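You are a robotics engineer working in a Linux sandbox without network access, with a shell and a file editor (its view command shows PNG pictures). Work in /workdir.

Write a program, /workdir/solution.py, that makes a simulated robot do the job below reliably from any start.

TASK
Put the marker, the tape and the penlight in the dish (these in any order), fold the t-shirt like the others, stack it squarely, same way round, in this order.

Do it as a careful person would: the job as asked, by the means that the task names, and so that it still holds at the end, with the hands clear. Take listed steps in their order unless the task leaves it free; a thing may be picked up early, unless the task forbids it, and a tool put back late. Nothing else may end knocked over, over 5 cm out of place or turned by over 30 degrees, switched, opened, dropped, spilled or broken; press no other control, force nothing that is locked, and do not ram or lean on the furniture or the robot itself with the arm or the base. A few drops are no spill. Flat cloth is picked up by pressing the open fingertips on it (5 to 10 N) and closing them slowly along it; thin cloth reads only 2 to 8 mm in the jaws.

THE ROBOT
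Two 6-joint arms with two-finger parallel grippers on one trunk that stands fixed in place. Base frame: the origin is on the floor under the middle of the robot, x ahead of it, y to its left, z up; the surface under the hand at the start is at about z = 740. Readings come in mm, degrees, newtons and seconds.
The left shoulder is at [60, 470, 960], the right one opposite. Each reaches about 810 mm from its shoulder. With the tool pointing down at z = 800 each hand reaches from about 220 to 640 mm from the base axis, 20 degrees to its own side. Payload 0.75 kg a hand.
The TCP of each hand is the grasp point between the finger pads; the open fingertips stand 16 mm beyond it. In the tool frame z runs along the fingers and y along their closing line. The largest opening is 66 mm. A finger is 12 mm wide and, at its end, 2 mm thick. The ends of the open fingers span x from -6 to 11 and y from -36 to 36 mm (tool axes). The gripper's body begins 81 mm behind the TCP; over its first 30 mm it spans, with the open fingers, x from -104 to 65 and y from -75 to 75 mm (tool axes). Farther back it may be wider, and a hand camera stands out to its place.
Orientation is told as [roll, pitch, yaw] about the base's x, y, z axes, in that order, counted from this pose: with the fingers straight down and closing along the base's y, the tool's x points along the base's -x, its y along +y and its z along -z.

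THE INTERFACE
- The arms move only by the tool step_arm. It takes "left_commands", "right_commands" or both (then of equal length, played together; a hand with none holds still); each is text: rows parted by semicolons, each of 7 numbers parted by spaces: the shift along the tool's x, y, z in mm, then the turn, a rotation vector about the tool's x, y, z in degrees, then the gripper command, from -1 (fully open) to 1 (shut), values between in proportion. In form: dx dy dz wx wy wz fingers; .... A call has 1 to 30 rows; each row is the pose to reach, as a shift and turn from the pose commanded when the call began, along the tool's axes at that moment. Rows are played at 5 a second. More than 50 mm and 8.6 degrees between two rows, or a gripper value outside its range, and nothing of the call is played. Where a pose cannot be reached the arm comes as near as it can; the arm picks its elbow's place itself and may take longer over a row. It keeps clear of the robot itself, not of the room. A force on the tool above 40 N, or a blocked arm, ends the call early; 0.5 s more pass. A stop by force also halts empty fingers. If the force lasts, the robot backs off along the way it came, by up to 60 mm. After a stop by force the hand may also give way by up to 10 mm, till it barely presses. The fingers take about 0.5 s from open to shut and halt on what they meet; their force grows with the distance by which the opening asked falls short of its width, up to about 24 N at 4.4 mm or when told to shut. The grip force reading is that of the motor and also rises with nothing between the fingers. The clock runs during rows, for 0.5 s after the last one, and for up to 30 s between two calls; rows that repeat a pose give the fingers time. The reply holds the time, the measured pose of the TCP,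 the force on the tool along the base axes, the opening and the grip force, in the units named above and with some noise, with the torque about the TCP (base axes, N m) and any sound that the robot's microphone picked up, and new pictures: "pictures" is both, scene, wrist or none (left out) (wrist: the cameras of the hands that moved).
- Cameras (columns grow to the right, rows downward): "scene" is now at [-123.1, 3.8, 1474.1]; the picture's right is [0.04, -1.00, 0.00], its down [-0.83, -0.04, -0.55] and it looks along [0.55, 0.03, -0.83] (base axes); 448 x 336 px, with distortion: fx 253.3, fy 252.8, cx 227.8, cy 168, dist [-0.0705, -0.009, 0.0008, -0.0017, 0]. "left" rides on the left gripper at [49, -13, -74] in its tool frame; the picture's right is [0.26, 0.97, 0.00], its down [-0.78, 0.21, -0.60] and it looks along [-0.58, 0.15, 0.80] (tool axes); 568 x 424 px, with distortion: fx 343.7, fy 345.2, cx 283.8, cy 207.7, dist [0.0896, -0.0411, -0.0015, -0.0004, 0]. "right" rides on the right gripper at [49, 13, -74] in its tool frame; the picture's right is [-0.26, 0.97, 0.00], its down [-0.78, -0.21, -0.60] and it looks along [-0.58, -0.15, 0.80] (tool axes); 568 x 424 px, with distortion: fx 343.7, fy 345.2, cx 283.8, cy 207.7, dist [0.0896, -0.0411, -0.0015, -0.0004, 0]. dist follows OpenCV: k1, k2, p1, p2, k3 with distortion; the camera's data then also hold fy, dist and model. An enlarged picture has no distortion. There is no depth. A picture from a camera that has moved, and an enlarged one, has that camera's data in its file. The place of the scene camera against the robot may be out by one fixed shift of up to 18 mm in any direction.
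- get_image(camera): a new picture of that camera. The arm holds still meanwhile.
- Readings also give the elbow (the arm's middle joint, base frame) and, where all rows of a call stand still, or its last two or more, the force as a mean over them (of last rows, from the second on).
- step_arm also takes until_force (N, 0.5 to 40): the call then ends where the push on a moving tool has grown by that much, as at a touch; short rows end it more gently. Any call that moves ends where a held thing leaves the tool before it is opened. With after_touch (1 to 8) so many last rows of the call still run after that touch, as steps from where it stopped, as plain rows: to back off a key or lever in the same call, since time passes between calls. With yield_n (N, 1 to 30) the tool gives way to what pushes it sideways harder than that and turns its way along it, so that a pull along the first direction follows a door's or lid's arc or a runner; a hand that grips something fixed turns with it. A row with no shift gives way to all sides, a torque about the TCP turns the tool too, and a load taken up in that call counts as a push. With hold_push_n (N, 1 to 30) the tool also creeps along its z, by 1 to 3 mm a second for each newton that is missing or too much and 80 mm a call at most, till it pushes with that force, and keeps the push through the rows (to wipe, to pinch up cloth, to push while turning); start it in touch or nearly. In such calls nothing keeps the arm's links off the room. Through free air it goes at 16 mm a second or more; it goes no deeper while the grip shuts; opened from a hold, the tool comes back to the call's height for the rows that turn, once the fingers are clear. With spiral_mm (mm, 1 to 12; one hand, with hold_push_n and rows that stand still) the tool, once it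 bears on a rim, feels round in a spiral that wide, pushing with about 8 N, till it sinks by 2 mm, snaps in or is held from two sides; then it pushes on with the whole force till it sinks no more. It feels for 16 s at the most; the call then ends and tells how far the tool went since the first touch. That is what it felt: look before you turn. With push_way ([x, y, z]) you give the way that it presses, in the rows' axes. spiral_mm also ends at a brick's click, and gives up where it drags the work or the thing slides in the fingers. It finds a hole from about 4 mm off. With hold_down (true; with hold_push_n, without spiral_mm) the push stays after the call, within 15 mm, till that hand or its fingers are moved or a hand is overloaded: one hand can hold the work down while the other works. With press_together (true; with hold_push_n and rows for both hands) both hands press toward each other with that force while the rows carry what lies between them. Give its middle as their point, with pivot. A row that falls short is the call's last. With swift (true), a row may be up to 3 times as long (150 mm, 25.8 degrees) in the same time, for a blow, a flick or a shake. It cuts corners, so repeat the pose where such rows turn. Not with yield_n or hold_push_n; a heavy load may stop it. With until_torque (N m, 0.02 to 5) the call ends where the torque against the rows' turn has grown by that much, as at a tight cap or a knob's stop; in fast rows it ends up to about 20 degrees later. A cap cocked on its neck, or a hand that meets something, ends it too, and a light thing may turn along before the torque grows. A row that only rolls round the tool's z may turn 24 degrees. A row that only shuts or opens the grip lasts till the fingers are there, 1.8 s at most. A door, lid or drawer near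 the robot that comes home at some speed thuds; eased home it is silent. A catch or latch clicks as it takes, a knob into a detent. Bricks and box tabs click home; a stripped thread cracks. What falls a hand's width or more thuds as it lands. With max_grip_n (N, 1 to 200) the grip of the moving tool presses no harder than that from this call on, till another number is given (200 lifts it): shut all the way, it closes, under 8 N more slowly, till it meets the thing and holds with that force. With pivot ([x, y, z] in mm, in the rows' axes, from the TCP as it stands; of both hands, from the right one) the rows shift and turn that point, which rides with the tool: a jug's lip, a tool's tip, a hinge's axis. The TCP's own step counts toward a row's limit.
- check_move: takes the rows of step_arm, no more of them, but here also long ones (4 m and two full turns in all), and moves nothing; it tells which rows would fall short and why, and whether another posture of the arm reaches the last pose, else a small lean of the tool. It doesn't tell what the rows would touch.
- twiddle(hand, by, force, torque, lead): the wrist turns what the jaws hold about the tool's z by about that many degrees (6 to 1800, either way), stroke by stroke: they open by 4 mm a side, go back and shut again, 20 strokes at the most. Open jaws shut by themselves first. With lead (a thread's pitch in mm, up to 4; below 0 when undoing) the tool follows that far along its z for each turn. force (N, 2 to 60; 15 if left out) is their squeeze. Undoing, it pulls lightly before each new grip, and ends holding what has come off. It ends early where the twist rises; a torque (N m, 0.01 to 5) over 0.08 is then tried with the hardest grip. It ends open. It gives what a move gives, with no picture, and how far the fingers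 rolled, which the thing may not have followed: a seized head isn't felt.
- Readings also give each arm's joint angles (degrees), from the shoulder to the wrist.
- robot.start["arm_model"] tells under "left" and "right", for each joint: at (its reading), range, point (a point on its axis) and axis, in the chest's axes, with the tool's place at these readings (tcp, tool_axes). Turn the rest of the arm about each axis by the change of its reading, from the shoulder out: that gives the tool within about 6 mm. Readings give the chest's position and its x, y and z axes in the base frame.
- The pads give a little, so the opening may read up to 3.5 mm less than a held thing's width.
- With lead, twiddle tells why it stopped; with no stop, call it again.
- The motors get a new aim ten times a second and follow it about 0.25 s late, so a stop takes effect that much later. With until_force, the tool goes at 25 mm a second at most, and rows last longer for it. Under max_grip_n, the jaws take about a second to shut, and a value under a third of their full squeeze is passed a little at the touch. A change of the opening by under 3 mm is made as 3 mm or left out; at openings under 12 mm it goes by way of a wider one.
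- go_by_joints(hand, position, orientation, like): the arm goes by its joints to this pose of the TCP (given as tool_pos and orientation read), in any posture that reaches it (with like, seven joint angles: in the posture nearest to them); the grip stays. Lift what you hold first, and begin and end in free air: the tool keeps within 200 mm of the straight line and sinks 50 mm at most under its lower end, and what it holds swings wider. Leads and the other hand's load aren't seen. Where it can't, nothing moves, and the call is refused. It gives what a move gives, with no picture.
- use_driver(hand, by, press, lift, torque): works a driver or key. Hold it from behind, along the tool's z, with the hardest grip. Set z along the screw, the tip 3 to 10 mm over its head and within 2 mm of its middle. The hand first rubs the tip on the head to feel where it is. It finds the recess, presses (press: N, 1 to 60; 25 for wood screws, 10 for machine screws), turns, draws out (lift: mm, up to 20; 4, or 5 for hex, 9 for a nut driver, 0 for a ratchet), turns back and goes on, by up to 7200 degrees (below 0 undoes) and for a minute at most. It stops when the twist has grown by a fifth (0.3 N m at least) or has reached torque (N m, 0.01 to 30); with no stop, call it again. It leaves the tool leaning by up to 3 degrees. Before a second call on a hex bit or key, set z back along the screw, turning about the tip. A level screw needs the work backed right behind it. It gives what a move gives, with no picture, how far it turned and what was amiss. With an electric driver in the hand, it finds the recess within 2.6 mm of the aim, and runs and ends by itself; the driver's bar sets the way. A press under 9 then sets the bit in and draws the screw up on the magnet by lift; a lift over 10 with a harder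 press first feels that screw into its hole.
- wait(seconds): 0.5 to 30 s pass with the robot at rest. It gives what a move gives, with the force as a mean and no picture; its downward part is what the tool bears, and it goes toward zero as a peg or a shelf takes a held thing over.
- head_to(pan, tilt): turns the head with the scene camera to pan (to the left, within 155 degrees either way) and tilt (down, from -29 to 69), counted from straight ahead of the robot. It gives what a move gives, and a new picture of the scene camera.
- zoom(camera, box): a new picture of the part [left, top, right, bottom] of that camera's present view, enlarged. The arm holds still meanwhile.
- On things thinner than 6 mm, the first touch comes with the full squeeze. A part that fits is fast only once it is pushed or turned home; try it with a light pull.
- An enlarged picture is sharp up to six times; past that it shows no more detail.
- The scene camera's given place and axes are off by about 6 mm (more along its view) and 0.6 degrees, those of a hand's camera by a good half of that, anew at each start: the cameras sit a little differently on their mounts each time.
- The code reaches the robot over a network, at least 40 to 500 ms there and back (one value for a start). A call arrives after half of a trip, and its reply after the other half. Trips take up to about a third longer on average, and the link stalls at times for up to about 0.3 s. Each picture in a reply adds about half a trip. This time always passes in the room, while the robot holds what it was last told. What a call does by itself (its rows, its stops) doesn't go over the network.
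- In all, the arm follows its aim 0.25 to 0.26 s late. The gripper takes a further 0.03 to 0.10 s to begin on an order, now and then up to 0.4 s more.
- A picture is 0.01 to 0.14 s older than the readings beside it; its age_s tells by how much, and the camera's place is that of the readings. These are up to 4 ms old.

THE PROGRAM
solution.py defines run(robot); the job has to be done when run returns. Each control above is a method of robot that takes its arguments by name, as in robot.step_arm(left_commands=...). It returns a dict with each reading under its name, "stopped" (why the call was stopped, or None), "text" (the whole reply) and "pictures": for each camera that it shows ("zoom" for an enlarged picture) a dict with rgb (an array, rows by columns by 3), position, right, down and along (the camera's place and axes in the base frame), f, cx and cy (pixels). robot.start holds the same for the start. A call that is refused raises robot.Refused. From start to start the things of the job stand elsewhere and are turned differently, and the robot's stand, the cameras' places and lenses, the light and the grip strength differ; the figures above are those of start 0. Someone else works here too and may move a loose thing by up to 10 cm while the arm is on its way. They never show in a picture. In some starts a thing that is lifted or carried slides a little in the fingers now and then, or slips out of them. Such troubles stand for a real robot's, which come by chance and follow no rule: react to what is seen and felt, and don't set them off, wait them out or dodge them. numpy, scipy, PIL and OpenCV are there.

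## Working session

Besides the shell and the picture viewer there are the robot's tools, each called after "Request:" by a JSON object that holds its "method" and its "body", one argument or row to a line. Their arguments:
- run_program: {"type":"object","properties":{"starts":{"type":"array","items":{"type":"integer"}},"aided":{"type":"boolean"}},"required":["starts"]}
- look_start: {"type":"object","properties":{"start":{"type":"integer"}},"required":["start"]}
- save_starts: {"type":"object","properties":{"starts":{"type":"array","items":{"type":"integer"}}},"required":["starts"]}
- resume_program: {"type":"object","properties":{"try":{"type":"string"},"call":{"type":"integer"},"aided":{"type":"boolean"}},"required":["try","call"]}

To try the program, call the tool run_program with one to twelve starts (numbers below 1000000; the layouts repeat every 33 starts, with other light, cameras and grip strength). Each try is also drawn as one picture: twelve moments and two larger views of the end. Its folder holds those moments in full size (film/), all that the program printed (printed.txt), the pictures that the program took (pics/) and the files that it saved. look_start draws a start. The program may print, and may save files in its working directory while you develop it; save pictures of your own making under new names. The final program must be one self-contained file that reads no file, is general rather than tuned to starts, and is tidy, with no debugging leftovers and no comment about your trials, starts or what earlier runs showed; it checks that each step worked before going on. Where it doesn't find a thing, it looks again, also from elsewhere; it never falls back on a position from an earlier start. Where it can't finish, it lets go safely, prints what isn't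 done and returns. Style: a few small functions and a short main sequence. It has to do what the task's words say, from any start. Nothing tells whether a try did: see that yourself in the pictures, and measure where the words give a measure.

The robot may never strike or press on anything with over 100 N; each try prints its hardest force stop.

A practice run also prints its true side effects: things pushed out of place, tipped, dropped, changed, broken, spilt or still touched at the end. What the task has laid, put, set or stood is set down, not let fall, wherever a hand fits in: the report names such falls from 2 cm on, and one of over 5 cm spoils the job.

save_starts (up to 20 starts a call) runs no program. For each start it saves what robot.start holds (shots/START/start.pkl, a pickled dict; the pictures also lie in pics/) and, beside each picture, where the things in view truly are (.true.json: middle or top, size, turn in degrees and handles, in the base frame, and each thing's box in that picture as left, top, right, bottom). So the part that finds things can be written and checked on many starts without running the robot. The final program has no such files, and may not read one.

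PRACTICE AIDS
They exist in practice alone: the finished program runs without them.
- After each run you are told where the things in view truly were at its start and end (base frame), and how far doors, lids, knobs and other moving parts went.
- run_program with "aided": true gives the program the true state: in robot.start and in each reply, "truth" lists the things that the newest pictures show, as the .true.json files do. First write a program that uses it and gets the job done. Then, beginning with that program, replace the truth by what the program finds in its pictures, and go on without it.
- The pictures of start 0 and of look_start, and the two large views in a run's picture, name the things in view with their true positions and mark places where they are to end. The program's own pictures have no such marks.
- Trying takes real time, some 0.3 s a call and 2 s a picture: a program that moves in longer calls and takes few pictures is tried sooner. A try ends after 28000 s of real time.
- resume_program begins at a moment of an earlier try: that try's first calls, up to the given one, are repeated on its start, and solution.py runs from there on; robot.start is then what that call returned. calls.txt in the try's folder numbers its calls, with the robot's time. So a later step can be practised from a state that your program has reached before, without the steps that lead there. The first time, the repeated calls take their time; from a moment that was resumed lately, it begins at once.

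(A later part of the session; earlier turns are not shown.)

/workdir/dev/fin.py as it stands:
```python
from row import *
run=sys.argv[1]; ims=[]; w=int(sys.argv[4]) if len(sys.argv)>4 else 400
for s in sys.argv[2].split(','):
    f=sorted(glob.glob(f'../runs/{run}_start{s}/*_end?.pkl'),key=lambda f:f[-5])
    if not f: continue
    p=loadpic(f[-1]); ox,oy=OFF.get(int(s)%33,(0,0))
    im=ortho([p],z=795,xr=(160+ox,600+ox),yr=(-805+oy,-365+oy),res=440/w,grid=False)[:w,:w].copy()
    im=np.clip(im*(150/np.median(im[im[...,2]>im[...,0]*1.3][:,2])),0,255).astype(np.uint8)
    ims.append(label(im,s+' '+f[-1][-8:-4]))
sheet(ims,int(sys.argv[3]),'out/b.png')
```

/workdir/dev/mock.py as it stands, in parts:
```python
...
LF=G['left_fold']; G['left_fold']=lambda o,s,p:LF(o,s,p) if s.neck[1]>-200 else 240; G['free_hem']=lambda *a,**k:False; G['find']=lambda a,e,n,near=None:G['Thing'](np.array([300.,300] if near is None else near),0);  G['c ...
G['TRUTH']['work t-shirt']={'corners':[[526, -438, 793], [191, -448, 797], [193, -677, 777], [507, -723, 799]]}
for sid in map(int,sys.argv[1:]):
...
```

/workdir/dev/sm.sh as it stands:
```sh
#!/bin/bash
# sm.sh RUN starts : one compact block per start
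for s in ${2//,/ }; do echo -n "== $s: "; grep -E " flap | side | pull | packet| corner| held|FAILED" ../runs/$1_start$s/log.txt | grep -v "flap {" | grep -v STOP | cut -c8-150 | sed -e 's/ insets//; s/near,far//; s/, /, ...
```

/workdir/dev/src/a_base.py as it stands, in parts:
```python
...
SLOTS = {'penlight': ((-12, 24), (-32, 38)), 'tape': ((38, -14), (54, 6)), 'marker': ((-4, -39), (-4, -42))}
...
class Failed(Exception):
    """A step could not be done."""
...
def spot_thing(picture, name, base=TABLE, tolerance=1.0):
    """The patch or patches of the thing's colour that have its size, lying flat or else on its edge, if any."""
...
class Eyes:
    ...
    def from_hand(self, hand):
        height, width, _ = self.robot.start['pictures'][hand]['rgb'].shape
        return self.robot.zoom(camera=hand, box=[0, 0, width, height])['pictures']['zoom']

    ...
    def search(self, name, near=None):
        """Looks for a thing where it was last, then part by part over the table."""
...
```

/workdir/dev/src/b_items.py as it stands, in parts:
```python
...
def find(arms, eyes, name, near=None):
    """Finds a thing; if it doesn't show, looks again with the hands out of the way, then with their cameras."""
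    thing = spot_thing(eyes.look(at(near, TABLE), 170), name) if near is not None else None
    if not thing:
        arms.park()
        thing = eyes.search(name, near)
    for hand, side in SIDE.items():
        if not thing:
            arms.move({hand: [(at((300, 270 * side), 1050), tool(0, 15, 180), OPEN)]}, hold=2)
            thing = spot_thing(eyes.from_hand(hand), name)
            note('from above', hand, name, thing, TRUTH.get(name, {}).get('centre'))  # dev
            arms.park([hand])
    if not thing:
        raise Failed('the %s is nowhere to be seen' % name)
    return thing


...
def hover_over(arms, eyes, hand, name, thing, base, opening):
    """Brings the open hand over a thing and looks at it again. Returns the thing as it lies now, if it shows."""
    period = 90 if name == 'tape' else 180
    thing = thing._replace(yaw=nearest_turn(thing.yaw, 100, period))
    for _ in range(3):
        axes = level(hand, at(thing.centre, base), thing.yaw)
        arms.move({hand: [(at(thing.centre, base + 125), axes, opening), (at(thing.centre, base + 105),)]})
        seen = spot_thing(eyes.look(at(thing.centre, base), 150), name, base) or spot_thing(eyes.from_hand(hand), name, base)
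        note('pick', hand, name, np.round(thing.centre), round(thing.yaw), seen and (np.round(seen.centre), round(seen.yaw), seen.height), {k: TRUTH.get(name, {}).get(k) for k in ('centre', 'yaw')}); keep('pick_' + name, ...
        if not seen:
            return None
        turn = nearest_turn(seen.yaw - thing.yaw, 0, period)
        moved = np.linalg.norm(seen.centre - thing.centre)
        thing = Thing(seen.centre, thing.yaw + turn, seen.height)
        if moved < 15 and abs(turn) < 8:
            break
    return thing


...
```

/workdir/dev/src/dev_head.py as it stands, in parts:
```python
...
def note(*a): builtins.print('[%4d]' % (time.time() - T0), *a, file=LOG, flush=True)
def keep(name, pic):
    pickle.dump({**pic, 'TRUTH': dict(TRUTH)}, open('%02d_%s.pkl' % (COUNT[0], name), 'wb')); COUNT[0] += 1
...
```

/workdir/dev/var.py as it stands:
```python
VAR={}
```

```bash
cd /workdir/dev && sed -i "s/^G\['TRUTH'\]/G['spot_thing']=lambda *a,**k:None\nG['TRUTH']/" mock.py && python3 mock.py 2 3; cut -c1-170 /tmp/mock/log.txt | tail -42
```

```text
Stopped, as the sides did not stay folded. Not made sure of: folding the t-shirt, stacking it squarely, putting the full dish back.
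2 55 92.70000000000002
Stopped, as the sides did not stay folded. Not made sure of: folding the t-shirt, stacking it squarely, putting the full dish back.
3 55 93.10000000000002
[   0]  hem 1 {'left': array([239., 132., 740.]), 'right': array([ 267., -257.,  740.])} [[-39, 1, 0, 87, 0, 92, -39], [40, 7, 0, 87, 0, 86, 40]]
[   0]  press {'left': ([0.0, -0.0, -0.0], -0.2), 'right': ([-0.0, -0.0, -0.0], 0.2)}
[   0]  press {'left': ([0.0, -0.0, -0.0], -0.2), 'right': ([-0.0, -0.0, -0.0], 0.2)}
[   0]  pinch {'left': 3, 'right': 3} t 32.4
[   0]  neck -8 430 None
[   1] half {'cor': [[526, -438, 793], [191, -448, 797], [193, -677, 777], [507, -723, 799]]} None
[   1]  shirt [589. -51.] 2.0 length 353
[   1]  press {'right': ([-0.0, 0.0, -0.0], 0.2)}
[   1]  press {'right': ([-0.0, 0.0, -0.0], 0.2)}
[   1]  pinch {'right': 3} t 55.10000000000001
[   1]  flap right 139 -139.0 [225.   6.]
[   1]  press {'left': ([-0.0, -0.0, 0.0], -0.2)}
[   1]  press {'left': ([-0.0, -0.0, 0.0], -0.2)}
[   1]  pinch {'left': 3} t 71.60000000000002
[   1]  flap left 109 -109.0 [225. -63.]
[   1] dish [300. 300.] 0 0 [ -0. -71.] [  0. -71.] None
[   1] FAILED the sides did not stay folded ['folding the t-shirt', 'stacking it squarely', 'putting the full dish back']
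[   1] variant {}
[   1] pile top 776.9999862851794
[   1] pile [ 571. -613.] -1.5 [364. 284. 777.]
[   1] dish [300. 371.] 0 0 [ 0. 71.] [ 0. 71.] None
[   1] items done 20.4 [[53, 22, 0, 68, 0, 89, 53], [50, 5, 0, 79, 0, 95, 49]]
[   1] init {'cor': [[526, -438, 793], [191, -448, 797], [193, -677, 777], [507, -723, 799]]} None
[   1]  shirt [589. -51.] 2.0 342 24
[   1] freed {'cor': [[526, -438, 793], [191, -448, 797], [193, -677, 777], [507, -723, 799]]} None
[   1]  hem 1 {'left': array([239., 132., 740.]), 'right': array([ 267., -257.,  740.])} [[53, 22, 0, 68, 0, 89, 53], [50, 5, 0, 79, 0, 95, 49]]
[   1]  press {'left': ([0.0, -0.0, -0.0], 0.5), 'right': ([-0.0, -0.0, 0.0], 0.4)}
[   1]  press {'left': ([0.0, -0.0, -0.0], 0.5), 'right': ([-0.0, -0.0, 0.0], 0.4)}
[   1]  pinch {'left': 3, 'right': 3} t 32.8
[   1]  neck -8 430 None
[   1] half {'cor': [[526, -438, 793], [191, -448, 797], [193, -677, 777], [507, -723, 799]]} None
[   1]  shirt [589. -51.] 2.0 length 353
[   1]  press {'right': ([-0.0, -0.0, -0.0], 0.4)}
[   1]  press {'right': ([-0.0, -0.0, -0.0], 0.4)}
[   1]  pinch {'right': 3} t 55.50000000000001
[   1]  flap right 139 -139.0 [225.   6.]
[   1]  press {'left': ([0.0, 0.0, 0.0], 0.5)}
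[   1]  press {'left': ([0.0, 0.0, 0.0], 0.5)}
[   1]  pinch {'left': 3} t 72.00000000000003
[   1]  flap left 109 -109.0 [225. -63.]
[   1] dish [300. 300.] 0 0 [ -0. -71.] [  0. -71.] None
[   2] FAILED the sides did not stay folded ['folding the t-shirt', 'stacking it squarely', 'putting the full dish back']
```

```bash
cd /workdir/dev && sed -i "s/^G\['TRUTH'\]/G['folded_width']=lambda *a:250\nG['TRUTH']/" mock.py && python3 mock.py 2; cut -c1-170 /tmp/mock/log.txt | tail -32
```

```text
Stopped, as an edge of the t-shirt lies 56 mm from the pile's. Not made sure of: stacking it squarely, putting the full dish back.
2 149 232.10000000000008
[   1]  press {'right': ([0.0, 0.0, 0.0], 0.2)}
[   1]  pinch {'right': 3} t 112.10000000000002
[   1]  side -1 insets [18, 0, -8, 10, 68] near,far [27. 16.]
[   1]  side 1 insets [-3, -3, -11, -60, -3] near,far [27. 16.]
[   1]  pull 307 56 -3 50 -10
[   1]  pull 60 25 -3 21 14
[   1]  ppinch [0. 0. 3.] 3 [0.3, -0.6, 0.2] 3
[   1]  held 3
[   1]  ppinch [0. 0. 3.] 3 [0.3, -0.6, 0.2] 3
[   1]  held 3
[   1]  side -1 insets [18, 0, -8, 10, 68] near,far [27. 16.]
[   1]  side 1 insets [-3, -3, -11, -60, -3] near,far [27. 16.]
[   1]  pull 307 56 -3 50 -10
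[   1]  pull 60 25 -3 21 14
[   1]  ppinch [0. 0. 3.] 3 [0.3, -0.6, 0.2] 3
[   1]  held 3
[   1]  ppinch [0. 0. 3.] 3 [0.3, -0.6, 0.2] 3
[   1]  held 3
[   1]  side -1 insets [18, 0, -8, 10, 68] near,far [27. 16.]
[   1]  side 1 insets [-3, -3, -11, -60, -3] near,far [27. 16.]
[   1]  pull 307 56 -3 50 -10
[   1]  pull 60 25 -3 21 14
[   1]  ppinch [0. 0. 3.] 3 [0.3, -0.6, 0.2] 3
[   1]  held 3
[   1]  ppinch [0. 0. 3.] 3 [0.3, -0.6, 0.2] 3
[   1]  held 3
[   1]  side -1 insets [18, 0, -8, 10, 68] near,far [27. 16.]
[   1]  side 1 insets [-3, -3, -11, -60, -3] near,far [27. 16.]
[   1] end3 {'cor': [[526, -438, 793], [191, -448, 797], [193, -677, 777], [507, -723, 799]]} None
[   1]  misfit 56
[   1] dish [300. 300.] 0 0 [ -0. -71.] [  0. -71.] None
[   1] FAILED an edge of the t-shirt lies 56 mm from the pile's ['stacking it squarely', 'putting the full dish back']
```

```bash
cd /workdir/dev && python3 - <<'E'
p='/workdir/dev/src/b_items.py'; s=open(p).read()
s=s.replace('''        thing = eyes.search(name, near)
    for hand, side''','''        thing = eyes.search(name, near)
        if globals().get('BLIND') and near is None and name in SLOTS: thing = None  # dev
    for hand, side''')
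s=s.replace('''        note('pick', hand''','''        if globals().get('BLIND'): pic = eyes.from_hand(hand); keep('hover_' + name, pic); note(' wrist sees', spot_thing(pic, name, base))  # dev
        note('pick', hand''')
s=s.replace('''            thing = spot_thing(eyes.from_hand(hand), name)
''','''            thing = spot_thing(eyes.from_hand(hand), name)
            pic = eyes.from_hand(hand); keep('above_' + name, pic)  # dev
''')
s=s.replace('''    if not thing:
        raise Failed('the %s is nowhere''','''    if globals().get('BLIND') and not thing: thing = eyes.search(name, near)  # dev
    if not thing:
        raise Failed('the %s is nowhere''')
open(p,'w').write(s)
E
echo "VAR={34:dict(BLIND=1),37:dict(BLIND=1),41:dict(BLIND=1)}" > var.py; ./build.sh; python3 mock.py 2
```

```text
built
Stopped, as an edge of the t-shirt lies 56 mm from the pile's. Not made sure of: stacking it squarely, putting the full dish back.
2 149 232.10000000000008
```

Request:
{"method": "run_program", "body": {
  "starts": [33,34,35,36,37,38,39,40,41,42,43,44],
  "aided": true
}}

```text
start 33: the program ran to its end; ended at 402 s after 289 calls; force stops 0; side effects: none; picture: runs/024_start33/film.png
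truly, at the start (base frame, mm): marker middle [273.0, -326.0, 751.0], turned -13.0 degrees; dish top [314.0, 303.0, 744.0], turned -106.0 degrees; tape middle [431.0, -345.0, 753.0], turned -73.0 degrees; penlight middle [623.0, 333.0, 749.0], turned 114.0 degrees; work t-shirt middle [490.0, -58.0, 750.0], its own corners (two of the hem, then the upper outer ends) [[252.0, -292.0, 742.0], [181.0, 175.0, 750.0], [569.0, 280.0, 747.0], [679.0, -398.0, 744.0]], the middle of its top edge [723.0, -59.0, 742.0], 73% lying open; dish middle [314.0, 303.0, 755.0], turned -106.0 degrees
truly, at the end (base frame, mm): marker middle [294.0, 276.0, 755.0], turned 167.0 degrees; dish top [312.0, 313.0, 744.0], turned -104.0 degrees; tape middle [362.0, 309.0, 757.0], turned -13.0 degrees; penlight middle [296.0, 360.0, 753.0], turned 169.0 degrees; work t-shirt middle [374.0, -586.0, 792.0], its own corners (two of the hem, then the upper outer ends) [[468.0, -483.0, 792.0], [492.0, -695.0, 788.0], [402.0, -538.0, 787.0], [364.0, -527.0, 782.0]], the middle of its top edge [568.0, -594.0, 781.0], 29% lying open; folded t-shirt middle [382.0, -585.0, 769.0], turned -89.0 degrees; folded t-shirt middle [400.0, -592.0, 749.0], turned -91.0 degrees
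The job is done.

start 34: the program ran to its end; ended at 393 s after 290 calls; force stops 0; side effects: crew tee is still touched; picture: runs/024_start34/film.png
truly, at the start (base frame, mm): marker middle [333.0, -344.0, 751.0], turned 27.0 degrees; dish top [308.0, 309.0, 744.0], turned -91.0 degrees; tape middle [462.0, -349.0, 753.0], turned -96.0 degrees; penlight middle [543.0, 386.0, 749.0], turned -2.0 degrees; work t-shirt middle [490.0, -58.0, 750.0], its own corners (two of the hem, then the upper outer ends) [[252.0, -292.0, 742.0], [181.0, 175.0, 750.0], [569.0, 280.0, 747.0], [679.0, -398.0, 744.0]], the middle of its top edge [723.0, -59.0, 742.0], 73% lying open; dish middle [308.0, 309.0, 755.0], turned -91.0 degrees
truly, at the end (base frame, mm): marker middle [297.0, 278.0, 755.0], turned 180.0 degrees; dish top [305.0, 319.0, 744.0], turned -91.0 degrees; tape middle [354.0, 328.0, 757.0], turned 0.0 degrees; penlight middle [281.0, 363.0, 753.0], turned 6.0 degrees; work t-shirt middle [186.0, -159.0, 793.0], its own corners (two of the hem, then the upper outer ends) [[20.0, -403.0, 930.0], [0.0, -194.0, 853.0], [192.0, 222.0, 746.0], [395.0, -424.0, 744.0]], the middle of its top edge [430.0, -61.0, 742.0], 67% lying open; dish middle [305.0, 319.0, 755.0], turned -91.0 degrees
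Stopped, as the hands could not be taken clear. Not made sure of: folding the t-shirt, stacking it squarely, putting the full dish back.

start 35: the program ran to its end; ended at 367 s after 280 calls; force stops 1, the hardest at 40 N; side effects: none; picture: runs/024_start35/film.png
truly, at the start (base frame, mm): marker middle [390.0, -339.0, 751.0], turned 3.0 degrees; dish top [413.0, 285.0, 744.0], turned -76.0 degrees; tape middle [511.0, -370.0, 753.0], turned -51.0 degrees; penlight middle [606.0, 350.0, 749.0], turned 158.0 degrees; work t-shirt middle [590.0, -58.0, 750.0], its own corners (two of the hem, then the upper outer ends) [[352.0, -292.0, 742.0], [281.0, 175.0, 750.0], [669.0, 280.0, 747.0], [779.0, -398.0, 744.0]], the middle of its top edge [823.0, -59.0, 742.0], 73% lying open; dish middle [413.0, 285.0, 755.0], turned -76.0 degrees
truly, at the end (base frame, mm): marker middle [411.0, 265.0, 755.0], turned -171.0 degrees; dish top [407.0, 303.0, 744.0], turned -77.0 degrees; tape middle [454.0, 324.0, 757.0], turned -167.0 degrees; penlight middle [368.0, 337.0, 753.0], turned -163.0 degrees; work t-shirt middle [468.0, -586.0, 792.0], its own corners (two of the hem, then the upper outer ends) [[580.0, -468.0, 799.0], [601.0, -701.0, 790.0], [497.0, -552.0, 787.0], [462.0, -512.0, 780.0]], the middle of its top edge [656.0, -600.0, 781.0], 31% lying open; folded t-shirt middle [482.0, -586.0, 769.0], turned -89.0 degrees; folded t-shirt middle [500.0, -592.0, 749.0], turned -91.0 degrees
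The job is done.

start 36: the program ran to its end; ended at 380 s after 309 calls; force stops 0; side effects: none; picture: runs/024_start36/film.png
truly, at the start (base frame, mm): marker middle [372.0, -355.0, 751.0], turned -23.0 degrees; dish top [417.0, 321.0, 744.0], turned -78.0 degrees; tape middle [497.0, -373.0, 753.0], turned -81.0 degrees; penlight middle [583.0, 362.0, 749.0], turned -50.0 degrees; work t-shirt middle [590.0, -58.0, 750.0], its own corners (two of the hem, then the upper outer ends) [[352.0, -292.0, 742.0], [281.0, 175.0, 750.0], [669.0, 280.0, 747.0], [779.0, -398.0, 744.0]], the middle of its top edge [823.0, -59.0, 742.0], 73% lying open; dish middle [417.0, 321.0, 755.0], turned -78.0 degrees
truly, at the end (base frame, mm): marker middle [425.0, 291.0, 755.0], turned -167.0 degrees; dish top [418.0, 328.0, 744.0], turned -78.0 degrees; tape middle [469.0, 347.0, 757.0], turned 11.0 degrees; penlight middle [380.0, 357.0, 753.0], turned 12.0 degrees; work t-shirt middle [460.0, -577.0, 793.0], its own corners (two of the hem, then the upper outer ends) [[565.0, -451.0, 799.0], [570.0, -686.0, 789.0], [482.0, -561.0, 793.0], [449.0, -473.0, 780.0]], the middle of its top edge [648.0, -583.0, 781.0], 29% lying open; folded t-shirt middle [480.0, -587.0, 769.0], turned -87.0 degrees; folded t-shirt middle [497.0, -591.0, 749.0], turned -90.0 degrees
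The job is done.

start 37: the program ran to its end; ended at 463 s after 300 calls; force stops 0; side effects: none; picture: runs/024_start37/film.png
truly, at the start (base frame, mm): marker middle [333.0, -336.0, 751.0], turned 21.0 degrees; dish top [358.0, 297.0, 744.0], turned -87.0 degrees; tape middle [522.0, -369.0, 753.0], turned -98.0 degrees; penlight middle [615.0, 398.0, 749.0], turned -59.0 degrees; work t-shirt middle [540.0, -58.0, 750.0], its own corners (two of the hem, then the upper outer ends) [[302.0, -292.0, 742.0], [231.0, 175.0, 750.0], [619.0, 280.0, 747.0], [729.0, -398.0, 744.0]], the middle of its top edge [773.0, -59.0, 742.0], 73% lying open; dish middle [358.0, 297.0, 755.0], turned -87.0 degrees
truly, at the end (base frame, mm): marker middle [343.0, 266.0, 755.0], turned 180.0 degrees; dish top [351.0, 306.0, 744.0], turned -89.0 degrees; tape middle [401.0, 315.0, 757.0], turned -1.0 degrees; penlight middle [318.0, 343.0, 753.0], turned 1.0 degrees; work t-shirt middle [423.0, -591.0, 794.0], its own corners (two of the hem, then the upper outer ends) [[535.0, -483.0, 801.0], [525.0, -684.0, 789.0], [452.0, -529.0, 786.0], [417.0, -536.0, 786.0]], the middle of its top edge [608.0, -597.0, 781.0], 28% lying open; folded t-shirt middle [431.0, -585.0, 769.0], turned -88.0 degrees; folded t-shirt middle [449.0, -591.0, 749.0], turned -91.0 degrees
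The job is done.

start 38: the program ran to its end; ended at 348 s after 271 calls; force stops 0; side effects: none; picture: runs/024_start38/film.png
truly, at the start (base frame, mm): marker middle [279.0, -356.0, 751.0], turned 4.0 degrees; dish top [315.0, 272.0, 744.0], turned -83.0 degrees; tape middle [470.0, -362.0, 753.0], turned -109.0 degrees; penlight middle [568.0, 382.0, 749.0], turned -2.0 degrees; work t-shirt middle [490.0, -58.0, 750.0], its own corners (two of the hem, then the upper outer ends) [[252.0, -292.0, 742.0], [181.0, 175.0, 750.0], [569.0, 280.0, 747.0], [679.0, -398.0, 744.0]], the middle of its top edge [723.0, -59.0, 742.0], 73% lying open; dish middle [315.0, 272.0, 755.0], turned -83.0 degrees
truly, at the end (base frame, mm): marker middle [328.0, 245.0, 755.0], turned -168.0 degrees; dish top [326.0, 282.0, 744.0], turned -80.0 degrees; tape middle [378.0, 295.0, 757.0], turned 10.0 degrees; penlight middle [292.0, 314.0, 753.0], turned 10.0 degrees; work t-shirt middle [376.0, -581.0, 793.0], its own corners (two of the hem, then the upper outer ends) [[497.0, -467.0, 797.0], [488.0, -696.0, 793.0], [407.0, -550.0, 783.0], [362.0, -530.0, 780.0]], the middle of its top edge [516.0, -576.0, 781.0], 28% lying open; folded t-shirt middle [382.0, -586.0, 769.0], turned -89.0 degrees; folded t-shirt middle [400.0, -592.0, 749.0], turned -91.0 degrees
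The job is done.

start 39: the program ran to its end; ended at 402 s after 269 calls; force stops 0; side effects: none; picture: runs/024_start39/film.png
truly, at the start (base frame, mm): marker middle [342.0, -344.0, 751.0], turned 10.0 degrees; dish top [311.0, 273.0, 744.0], turned -85.0 degrees; tape middle [479.0, -344.0, 753.0], turned -97.0 degrees; penlight middle [440.0, 259.0, 749.0], turned -96.0 degrees; work t-shirt middle [490.0, -58.0, 750.0], its own corners (two of the hem, then the upper outer ends) [[252.0, -292.0, 742.0], [181.0, 175.0, 750.0], [569.0, 280.0, 747.0], [679.0, -398.0, 744.0]], the middle of its top edge [723.0, -59.0, 742.0], 73% lying open; dish middle [311.0, 273.0, 755.0], turned -85.0 degrees
truly, at the end (base frame, mm): marker middle [324.0, 256.0, 755.0], turned -168.0 degrees; dish top [322.0, 292.0, 744.0], turned -80.0 degrees; tape middle [374.0, 309.0, 757.0], turned 8.0 degrees; penlight middle [285.0, 327.0, 753.0], turned 16.0 degrees; work t-shirt middle [374.0, -585.0, 793.0], its own corners (two of the hem, then the upper outer ends) [[480.0, -470.0, 802.0], [471.0, -698.0, 790.0], [411.0, -543.0, 793.0], [369.0, -537.0, 786.0]], the middle of its top edge [561.0, -585.0, 781.0], 29% lying open; folded t-shirt middle [381.0, -585.0, 769.0], turned -89.0 degrees; folded t-shirt middle [399.0, -592.0, 749.0], turned -91.0 degrees
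The job is done.

start 40: the program ran to its end; ended at 389 s after 271 calls; force stops 0; side effects: none; picture: runs/024_start40/film.png
truly, at the start (base frame, mm): marker middle [269.0, -334.0, 751.0], turned -2.0 degrees; dish top [297.0, 370.0, 744.0], turned -84.0 degrees; tape middle [453.0, -322.0, 753.0], turned -82.0 degrees; penlight middle [487.0, 429.0, 749.0], turned 98.0 degrees; work t-shirt middle [490.0, -8.0, 750.0], its own corners (two of the hem, then the upper outer ends) [[252.0, -242.0, 742.0], [181.0, 225.0, 750.0], [569.0, 330.0, 747.0], [679.0, -348.0, 744.0]], the middle of its top edge [723.0, -9.0, 742.0], 73% lying open; dish middle [297.0, 370.0, 755.0], turned -84.0 degrees
truly, at the end (base frame, mm): marker middle [301.0, 357.0, 755.0], turned -176.0 degrees; dish top [296.0, 393.0, 744.0], turned -85.0 degrees; tape middle [350.0, 406.0, 757.0], turned 0.0 degrees; penlight middle [274.0, 434.0, 753.0], turned -169.0 degrees; work t-shirt middle [365.0, -526.0, 792.0], its own corners (two of the hem, then the upper outer ends) [[491.0, -404.0, 793.0], [494.0, -641.0, 789.0], [399.0, -492.0, 785.0], [360.0, -467.0, 780.0]], the middle of its top edge [551.0, -519.0, 781.0], 29% lying open; folded t-shirt middle [382.0, -535.0, 769.0], turned -88.0 degrees; folded t-shirt middle [400.0, -541.0, 749.0], turned -91.0 degrees; dish middle [296.0, 393.0, 755.0], turned -85.0 degrees
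The job is done.

start 41: the program ran to its end; ended at 477 s after 339 calls; force stops 0; side effects: none; picture: runs/024_start41/film.png
truly, at the start (base frame, mm): marker middle [296.0, -342.0, 751.0], turned -32.0 degrees; dish top [356.0, 277.0, 744.0], turned -100.0 degrees; tape middle [476.0, -343.0, 753.0], turned -84.0 degrees; penlight middle [559.0, 372.0, 749.0], turned -119.0 degrees; work t-shirt middle [490.0, -58.0, 750.0], its own corners (two of the hem, then the upper outer ends) [[252.0, -292.0, 742.0], [181.0, 175.0, 750.0], [569.0, 280.0, 747.0], [679.0, -398.0, 744.0]], the middle of its top edge [723.0, -59.0, 742.0], 73% lying open; dish middle [356.0, 277.0, 755.0], turned -100.0 degrees; folded t-shirt middle [382.0, -586.0, 769.0], turned -89.0 degrees; folded t-shirt middle [400.0, -593.0, 749.0], turned -91.0 degrees
truly, at the end (base frame, mm): marker middle [350.0, 243.0, 755.0], turned 173.0 degrees; dish top [354.0, 281.0, 744.0], turned -98.0 degrees; tape middle [407.0, 278.0, 757.0], turned -9.0 degrees; penlight middle [329.0, 320.0, 753.0], turned 172.0 degrees; work t-shirt middle [367.0, -580.0, 792.0], its own corners (two of the hem, then the upper outer ends) [[472.0, -462.0, 800.0], [481.0, -689.0, 795.0], [390.0, -540.0, 789.0], [351.0, -500.0, 780.0]], the middle of its top edge [556.0, -580.0, 781.0], 29% lying open; folded t-shirt middle [382.0, -586.0, 769.0], turned -89.0 degrees; folded t-shirt middle [399.0, -592.0, 749.0], turned -91.0 degrees
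The job is done.

start 42: the program ran to its end; ended at 359 s after 277 calls; force stops 0; side effects: none; picture: runs/024_start42/film.png
truly, at the start (base frame, mm): marker middle [306.0, -332.0, 751.0], turned -23.0 degrees; dish top [313.0, 294.0, 744.0], turned -98.0 degrees; tape middle [469.0, -342.0, 753.0], turned -92.0 degrees; penlight middle [603.0, 339.0, 749.0], turned 177.0 degrees; work t-shirt middle [490.0, -58.0, 750.0], its own corners (two of the hem, then the upper outer ends) [[252.0, -292.0, 742.0], [181.0, 175.0, 750.0], [569.0, 280.0, 747.0], [679.0, -398.0, 744.0]], the middle of its top edge [723.0, -59.0, 742.0], 73% lying open; dish middle [313.0, 294.0, 755.0], turned -98.0 degrees
truly, at the end (base frame, mm): marker middle [308.0, 270.0, 755.0], turned 179.0 degrees; dish top [317.0, 307.0, 744.0], turned -94.0 degrees; tape middle [370.0, 312.0, 757.0], turned -4.0 degrees; penlight middle [289.0, 347.0, 753.0], turned 177.0 degrees; work t-shirt middle [372.0, -586.0, 792.0], its own corners (two of the hem, then the upper outer ends) [[472.0, -481.0, 799.0], [489.0, -703.0, 789.0], [402.0, -530.0, 789.0], [370.0, -529.0, 783.0]], the middle of its top edge [565.0, -595.0, 781.0], 29% lying open; folded t-shirt middle [382.0, -585.0, 769.0], turned -89.0 degrees; folded t-shirt middle [400.0, -591.0, 749.0], turned -91.0 degrees
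The job is done.

start 43: the program ran to its end; ended at 376 s after 265 calls; force stops 0; side effects: none; picture: runs/024_start43/film.png
truly, at the start (base frame, mm): marker middle [321.0, -360.0, 751.0], turned -7.0 degrees; dish top [308.0, 309.0, 744.0], turned -90.0 degrees; tape middle [455.0, -359.0, 753.0], turned -78.0 degrees; penlight middle [507.0, 360.0, 749.0], turned 9.0 degrees; work t-shirt middle [490.0, -58.0, 750.0], its own corners (two of the hem, then the upper outer ends) [[252.0, -292.0, 742.0], [181.0, 175.0, 750.0], [569.0, 280.0, 747.0], [679.0, -398.0, 744.0]], the middle of its top edge [723.0, -59.0, 742.0], 73% lying open; dish middle [308.0, 309.0, 755.0], turned -90.0 degrees
truly, at the end (base frame, mm): marker middle [299.0, 271.0, 755.0], turned 177.0 degrees; dish top [306.0, 311.0, 744.0], turned -91.0 degrees; tape middle [357.0, 316.0, 757.0], turned -2.0 degrees; penlight middle [278.0, 348.0, 753.0], turned -2.0 degrees; work t-shirt middle [378.0, -586.0, 792.0], its own corners (two of the hem, then the upper outer ends) [[494.0, -469.0, 795.0], [477.0, -692.0, 788.0], [415.0, -545.0, 792.0], [372.0, -535.0, 780.0]], the middle of its top edge [568.0, -580.0, 781.0], 29% lying open; folded t-shirt middle [381.0, -585.0, 769.0], turned -88.0 degrees; folded t-shirt middle [399.0, -591.0, 749.0], turned -91.0 degrees
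The job is done.

start 44: the program ran to its end; ended at 353 s after 275 calls; force stops 0; side effects: none; picture: runs/024_start44/film.png
truly, at the start (base frame, mm): marker middle [270.0, -320.0, 751.0], turned 10.0 degrees; dish top [323.0, 278.0, 744.0], turned -99.0 degrees; tape middle [450.0, -333.0, 753.0], turned -97.0 degrees; penlight middle [519.0, 427.0, 749.0], turned 70.0 degrees; work t-shirt middle [490.0, -58.0, 750.0], its own corners (two of the hem, then the upper outer ends) [[252.0, -292.0, 742.0], [181.0, 175.0, 750.0], [569.0, 280.0, 747.0], [679.0, -398.0, 744.0]], the middle of its top edge [723.0, -59.0, 742.0], 73% lying open; dish middle [323.0, 278.0, 755.0], turned -99.0 degrees
truly, at the end (base frame, mm): marker middle [292.0, 261.0, 755.0], turned 165.0 degrees; dish top [310.0, 296.0, 744.0], turned -103.0 degrees; tape middle [357.0, 296.0, 757.0], turned -15.0 degrees; penlight middle [288.0, 343.0, 753.0], turned -12.0 degrees; work t-shirt middle [376.0, -591.0, 793.0], its own corners (two of the hem, then the upper outer ends) [[494.0, -495.0, 800.0], [474.0, -696.0, 791.0], [409.0, -521.0, 785.0], [379.0, -548.0, 790.0]], the middle of its top edge [566.0, -600.0, 781.0], 28% lying open; folded t-shirt middle [382.0, -586.0, 769.0], turned -89.0 degrees; folded t-shirt middle [400.0, -592.0, 749.0], turned -91.0 degrees
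The job is done.
```

```bash
cd /workdir/dev; cp -r src src_024; ./sm.sh 024 33,35,36,37,38,39,40,41,42,43,44; python3 fin.py 024 33,35,36,37,38,39,40,41,42,43,44 4 380; sed -n '/items done/,$p' ../runs/024_start34/log.txt | cut -c1-300 | head -40
```

```text
== 33:  fr 139 7.7| fr 139 0.9| fl 109 0.1| packet [119,117,114,-138,-138,-140] 248| corner [-5 381] 3|
   R [26,12,6,10,22] [-2 -9]| L [-14,-12,-13,-12,-15] [-2 -10]| pull 318 24 -15 20 0| pull 60 31 -14 27 8| held 6.8| held 4.4|
   R [-2,-3,-5,-3,0] [4 -8]| L [0,1,-5,0,-2] [1 -8]|
== 35:  fr 139 7.6| fr 139 1.9| fl 109 -3.0| packet [111,109,107,-148,-148,-148] 250| corner [-12 385] -4|
   R [12,12,7,12,32] [4 10]| L [-21,-21,-24,-26,-24] [-5 -3]| pull 325 34 -24 30 -6| pull 60 15 -22 19 8| held 7.2| held 4.0|
   R [2,-3,-5,-10,-6] [7 -8]| L [-8,-6,-10,-12,-13] [-9 -12]|
== 36:  fr 139 4.8| fr 139 0.0| fl 109 -0.6| packet [121,115,113,-144,-142,-142] 249| corner [7 388] 15|
   R [64,46,18,13,28] [-11 16]| L [-7,-7,-6,-8,-12] [-11 -5]| pull 316 31 -12 27 9| pull 60 64 -7 50 14| held 7.3| held 3.8|
   R [29,15,4,1,4] [-4 19]| L [-2,-5,-8,4,5] [-14 -2]| pull 60 36 -2 32 17| held 4.2|
   R [4,3,-3,-1,4] [-4 9]| L [0,-2,-5,4,6] [-15 -5]|
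== 37:  fr 139 6.9| fr 139 -1.0| fl 109 -11.3| packet [110,102,96,-142,-142,-144] 237| corner [-1 376] 7|
   R [12,12,2,7,10] [-3 -7]| L [-7,-6,-8,-7,-4] [-2 1]| pull 60 20 -7 18 8| held 4.9|
   R [1,-3,-3,2,12] [-1 -7]| L [-1,1,3,-1,4] [3 -10]|
== 38:  fr 139 16.2| fr 139 -0.2| fl 109 -4.2| packet [118,113,108,-140,-135,-131] 242| corner [7 385] 15|
   R [50,27,11,8,10] [-2 15]| L [-19,-22,-17,-13,-13] [-1 -5]| pull 60 56 -18 50 13| held 4.1|
   R [0,-3,-4,0,12] [-1 -7]| L [-5,-9,-8,-5,-6] [2 -8]|
== 39:  fr 139 7.3| fr 139 0.0| fl 109 -4.8| packet [114,109,109,-141,-138,-141] 243| corner [-9 378] -1|
   R [27,12,6,7,11] [-6 -9]| L [-6,-6,-6,-7,-10] [6 -7]| pull 60 28 -7 24 8| held 4.2|
   R [-1,0,-4,3,12] [-5 -9]| L [0,-1,-7,-8,-7] [8 -8]|
== 40:  fr 139 6.2| fr 139 -1.1| fl 109 0.4| packet [124,122,121,-137,-135,-132] 251| corner [-5 380] 3|
   R [60,37,10,9,20] [-6 21]| L [-6,-9,-12,-14,-17] [-8 -3]| pull 316 21 -17 19 4| pull 49 55 -6 50 19| held 7.4| held 3.2|
   R [11,9,5,3,5] [1 -3]| L [-5,-6,-8,-6,-8] [-8 -3]|
== 41:  fr 139 5.7| fr 139 -1.1| fl 109 2.8| packet [120,116,111,-142,-138,-138] 248| corner [2 383] 10|
   R [55,28,10,9,20] [-5 16]| L [-12,-12,-13,-13,-12] [-0 -13]| pull 317 23 -12 19 3| pull 60 66 -12 50 14| held 7.6| held 3.8|
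   R [9,4,-3,-2,6] [-0 -8]| L [-9,-9,-8,-5,-6] [-7 -10]|
== 42:  fr 139 11.0| fr 139 -1.0| fl 109 -0.9| packet [116,116,117,-144,-142,-141] 251| corner [7 387] 15|
   R [29,10,7,6,17] [5 -4]| L [-17,-13,-8,-8,-13] [-2 -5]| pull 320 18 -13 15 -7| pull 60 36 -19 32 8| held 7.2| held 4.3|
   R [0,-2,-4,-4,-1] [2 -6]| L [-7,-1,-6,-7,-8] [-1 -9]|
== 43:  fr 139 4.5| fr 139 -0.3| fl 109 -2.1| packet [119,109,105,-139,-144,-150] 247| corner [-10 388] -2|
   R [22,12,4,7,13] [9 -1]| L [-13,-15,-14,-11,-12] [-2 -4]| pull 60 27 -13 23 8| held 6.2|
   R [2,-3,-3,2,9] [10 -12]| L [-8,-8,-8,-7,-7] [1 -10]|
== 44:  fr 139 7.2| fr 139 -1.2| fl 109 -10.5| packet [105,100,98,-142,-143,-146] 236| corner [-1 376] 7|
   R [12,10,10,9,13] [-4 -9]| L [-8,0,-8,-7,-12] [9 -9]| pull 60 22 -8 18 8| held 4.3|
   R [1,-3,16,8,14] [-1 -7]| L [3,7,0,-3,-9] [11 -11]|
[ 632] items done 286.4 [[-34, -5, 0, 92, 0, 93, -34], [-37, -5, 0, 93, 2, 93, -36]]
[ 633] init {'own': [[252, -292, 742], [182, 175, 750], [569, 280, 747], [679, -398, 744]], 'nec': [723.0, -59.0, 742.0], 'top': 784.0, 'cor': [[560, 289, 745], [182, 175, 750], [252, -292, 742], [679, -398, 744]]} [[381, -586, 769, -89.0], [399, -592, 749, -91.0]]
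[ 633]  shirt [713. -49.] 9.0 490 68
[ 661]  press {'left': ([0.5, -2.3, 3.5], 12.7), 'right': ([-0.0, 0.7, 3.4], 14.8)}
[ 745] freed {'own': [[270, -288, 742], [255, 168, 742], [569, 280, 747], [679, -398, 744]], 'nec': [723.0, -59.0, 742.0], 'top': 784.0, 'cor': [[560, 289, 745], [255, 168, 742], [270, -288, 742], [679, -398, 744]]} [[381, -586, 769, -89.0], [399, -592, 749, -91.0]]
[ 745]  hem 61 {'left': array([277., 141., 740.]), 'right': array([ 282., -253.,  740.])} [[18, 2, 0, 104, 0, 73, -71], [17, 1, 0, 105, 0, 73, -72]]
[ 762]  press {'left': ([1.3, -0.2, 4.7], 14.7), 'right': ([1.8, 2.9, 2.5], 16.6)}
[ 783]  press {'left': ([1.4, -0.4, 4.7], 15.0), 'right': ([2.9, 3.8, 5.3], 24.7)}
[ 840]  pinch {'left': 3.1, 'right': 2.8} t 312.4
[ 932]  neck 57 430 [454.0, -47.0, 742.0]
[ 948] STOP 318.9 None 5 ["left hand out of reach, approached as far as the arm can: row 1 (row 1: the arm would meet the robot's body; short by 4.0 mm and 0.0 degrees)"] {'left': (array([ -94.,   40., 1070.]), array([ 10.,   0., -17.])), 'right': (array([  44., -368., 1070.]), array([-3., -4., -2.]
[ 960] STOP 319.9 None 5 ["left hand out of reach, approached as far as the arm can: row 1 (row 1: the arm would meet the robot's body; short by 14.0 mm and 2.0 degrees)"] {'left': (array([ -95.,   38., 1061.]), array([ 9.,  1., -5.])), 'right': (array([  39., -370., 1070.]), array([-2., -4., -3.]))
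[ 971] STOP 321.0 None 4 ["left hand out of reach, approached as far as the arm can: row 1 (row 1: the arm would meet the robot's body; short by 14.0 mm and 2.0 degrees)"] {'left': (array([-105.,   36., 1070.]), array([ 20.,   3., -14.])), 'right': (array([  33., -371., 1070.]), array([-2., -3., -4.
[ 984] STOP 322.1 None 5 ["left hand out of reach, approached as far as the arm can: row 1 (row 1: the arm would meet the robot's body; short by 12.0 mm and 2.0 degrees)"] {'left': (array([ -96.,   37., 1061.]), array([10.,  2., -4.])), 'right': (array([  29., -373., 1070.]), array([-2., -3., -5.]))
[ 996] STOP 323.1 None 4 ["left hand out of reach, approached as far as the arm can: row 1 (row 1: the arm would meet the robot's body; short by 12.0 mm and 2.0 degrees)"] {'left': (array([-106.,   35., 1065.]), array([21.,  4., -9.])), 'right': (array([  25., -374., 1070.]), array([-1., -3., -5.]))
[1009] STOP 324.2 None 5 ["left hand out of reach, approached as far as the arm can: row 1 (row 1: the arm would meet the robot's body; short by 12.0 mm and 2.0 degrees)"] {'left': (array([ -96.,   37., 1061.]), array([10.,  2., -4.])), 'right': (array([  24., -374., 1070.]), array([-2., -3., -5.]))
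[1022] STOP 325.3 None 4 ["left hand out of reach, approached as far as the arm can: row 1 (row 1: the arm would meet the robot's body; short by 11.0 mm and 2.0 degrees)"] {'left': (array([-106.,   35., 1065.]), array([21.,  4., -9.])), 'right': (array([  23., -375., 1070.]), array([-2., -3., -5.]))
[1037] STOP 326.3 None 5 ["left hand out of reach, approached as far as the arm can: row 1 (row 1: the arm would meet the robot's body; short by 11.0 mm and 2.0 degrees)"] {'left': (array([ -96.,   37., 1061.]), array([10.,  2., -4.])), 'right': (array([  22., -375., 1070.]), array([-1., -2., -5.]))
[1052] STOP 327.4 None 4 ["left hand out of reach, approached as far as the arm can: row 1 (row 1: the arm would meet the robot's body; short by 11.0 mm and 2.0 degrees)"] {'left': (array([-106.,   35., 1066.]), array([20.,  4., -8.])), 'right': (array([  22., -375., 1070.]), array([-1., -2., -5.]))
[1074] STOP 328.4 None 5 ["left hand out of reach, approached as far as the arm can: row 1 (row 1: the arm would meet the robot's body; short by 11.0 mm and 1.0 degrees)"] {'left': (array([ -96.,   37., 1061.]), array([10.,  2., -4.])), 'right': (array([  22., -375., 1070.]), array([-2., -3., -5.]))
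[1133] STOP 332.8 None 20 ["left hand out of reach, approached as far as the arm can: row 1 (row 1: the arm would meet the robot's body; short by 4.0 mm and 0.0 degrees)"] {'left': (array([-86.,  39., 825.]), array([16., -5., 20.]))}
[1195] STOP 337.0 None 13 ["right hand out of reach, approached as far as the arm can: row 9 (row 9: the arm would meet the robot's body; short by 8.0 mm and 0.0 degrees)"] {'right': (array([  20., -377.,  904.]), array([1., 1., 7.]))}
[1210] STOP 338.0 None 4 ["right hand out of reach, approached as far as the arm can: row 1 (row 1: the arm would meet the robot's body; short by 19.0 mm and 0.0 degrees)"] {'right': (array([  19., -377.,  885.]), array([ 1.,  1., 25.]))}
[1225] STOP 339.1 None 5 ["right hand out of reach, approached as far as the arm can: row 1 (row 1: the arm would meet the robot's body; short by 14.0 mm and 1.0 degrees)"] {'right': (array([  20., -376.,  896.]), array([ 1.,  0., 14.]))}
[1240] STOP 340.2 None 5 ["right hand out of reach, approached as far as the arm can: row 1 (row 1: the arm would meet the robot's body; short by 14.0 mm and 1.0 degrees)"] {'right': (array([  20., -376.,  896.]), array([ 1.,  0., 14.]))}
[1254] STOP 341.2 None 5 ["right hand out of reach, approached as far as the arm can: row 1 (row 1: the arm would meet the robot's body; short by 15.0 mm and 1.0 degrees)"] {'right': (array([  20., -376.,  896.]), array([ 1.,  1., 14.]))}
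[1268] STOP 342.3 None 5 ["right hand out of reach, approached as far as the arm can: row 1 (row 1: the arm would meet the robot's body; short by 14.0 mm and 1.0 degrees)"] {'right': (array([  20., -376.,  896.]), array([ 1.,  0., 14.]))}
[1282] STOP 343.3 None 5 ["right hand out of reach, approached as far as the arm can: row 1 (row 1: the arm would meet the robot's body; short by 15.0 mm and 1.0 degrees)"] {'right': (array([  20., -376.,  896.]), array([ 1.,  0., 14.]))}
[1297] STOP 344.4 None 5 ["right hand out of reach, approached as far as the arm can: row 1 (row 1: the arm would meet the robot's body; short by 14.0 mm and 1.0 degrees)"] {'right': (array([  20., -376.,  895.]), array([ 1.,  0., 14.]))}
[1314] STOP 345.4 None 5 ["right hand out of reach, approached as far as the arm can: row 1 (row 1: the arm would meet the robot's body; short by 14.0 mm and 1.0 degrees)"] {'right': (array([  20., -376.,  895.]), array([ 1.,  0., 14.]))}
[1329] STOP 346.5 None 5 ["right hand out of reach, approached as far as the arm can: row 1 (row 1: the arm would meet the robot's body; short by 14.0 mm and 1.0 degrees)"] {'right': (array([  20., -376.,  895.]), array([ 1.,  0., 14.]))}
[1538] dish [306. 319.] 0 -1 [  -1. -100.] [ -0. -93.] [305.0, 319.0, 755.0]
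[1556] STOP 361.7 None 15 ["right hand out of reach, approached as far as the arm can: row 1 (row 1: the arm would meet the robot's body; short by 8.0 mm and 0.0 degrees)"] {'left': (array([294., 401., 900.]), array([-6.,  7., -0.])), 'right': (array([  24., -383.,  909.]), array([-3.,  7., -0.]))}
[1570] STOP 362.8 None 14 ["right hand out of reach, approached as far as the arm can: row 1 (row 1: the arm would meet the robot's body; short by 32.0 mm and 8.0 degrees)"] {'left': (array([297., 420., 912.]), array([-12.,   6.,  -4.])), 'right': (array([  46., -403.,  921.]), array([-24.,  27., -1
[1584] STOP 363.9 None 14 ["right hand out of reach, approached as far as the arm can: row 1 (row 1: the arm would meet the robot's body; short by 35.0 mm and 8.0 degrees)"] {'left': (array([292., 432., 916.]), array([-0.,  1., -0.])), 'right': (array([  45., -399.,  921.]), array([-23.,  23., -12.]
[1600] STOP 365.0 None 14 ["right hand out of reach, approached as far as the arm can: row 1 (row 1: the arm would meet the robot's body; short by 35.0 mm and 8.0 degrees)"] {'left': (array([296., 435., 920.]), array([0., 1., 2.])), 'right': (array([  45., -399.,  921.]), array([-23.,  23., -12.]))}
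[1614] STOP 366.1 None 14 ["right hand out of reach, approached as far as the arm can: row 1 (row 1: the arm would meet the robot's body; short by 35.0 mm and 8.0 degrees)"] {'left': (array([298., 437., 922.]), array([-0., -0.,  1.])), 'right': (array([  45., -399.,  921.]), array([-23.,  23., -12.]
[1628] STOP 367.2 None 14 ["right hand out of reach, approached as far as the arm can: row 1 (row 1: the arm would meet the robot's body; short by 35.0 mm and 8.0 degrees)"] {'left': (array([298., 438., 923.]), array([-0.,  1.,  0.])), 'right': (array([  45., -399.,  921.]), array([-23.,  23., -12.]
[1641] STOP 368.3 None 14 ["right hand out of reach, approached as far as the arm can: row 1 (row 1: the arm would meet the robot's body; short by 36.0 mm and 8.0 degrees)"] {'left': (array([299., 438., 924.]), array([-0.,  1.,  1.])), 'right': (array([  45., -399.,  921.]), array([-23.,  23., -12.]
[1651] STOP 369.4 None 14 ["right hand out of reach, approached as far as the arm can: row 1 (row 1: the arm would meet the robot's body; short by 35.0 mm and 8.0 degrees)"] {'left': (array([299., 438., 924.]), array([0., 1., 1.])), 'right': (array([  45., -399.,  921.]), array([-23.,  23., -12.]))}
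```

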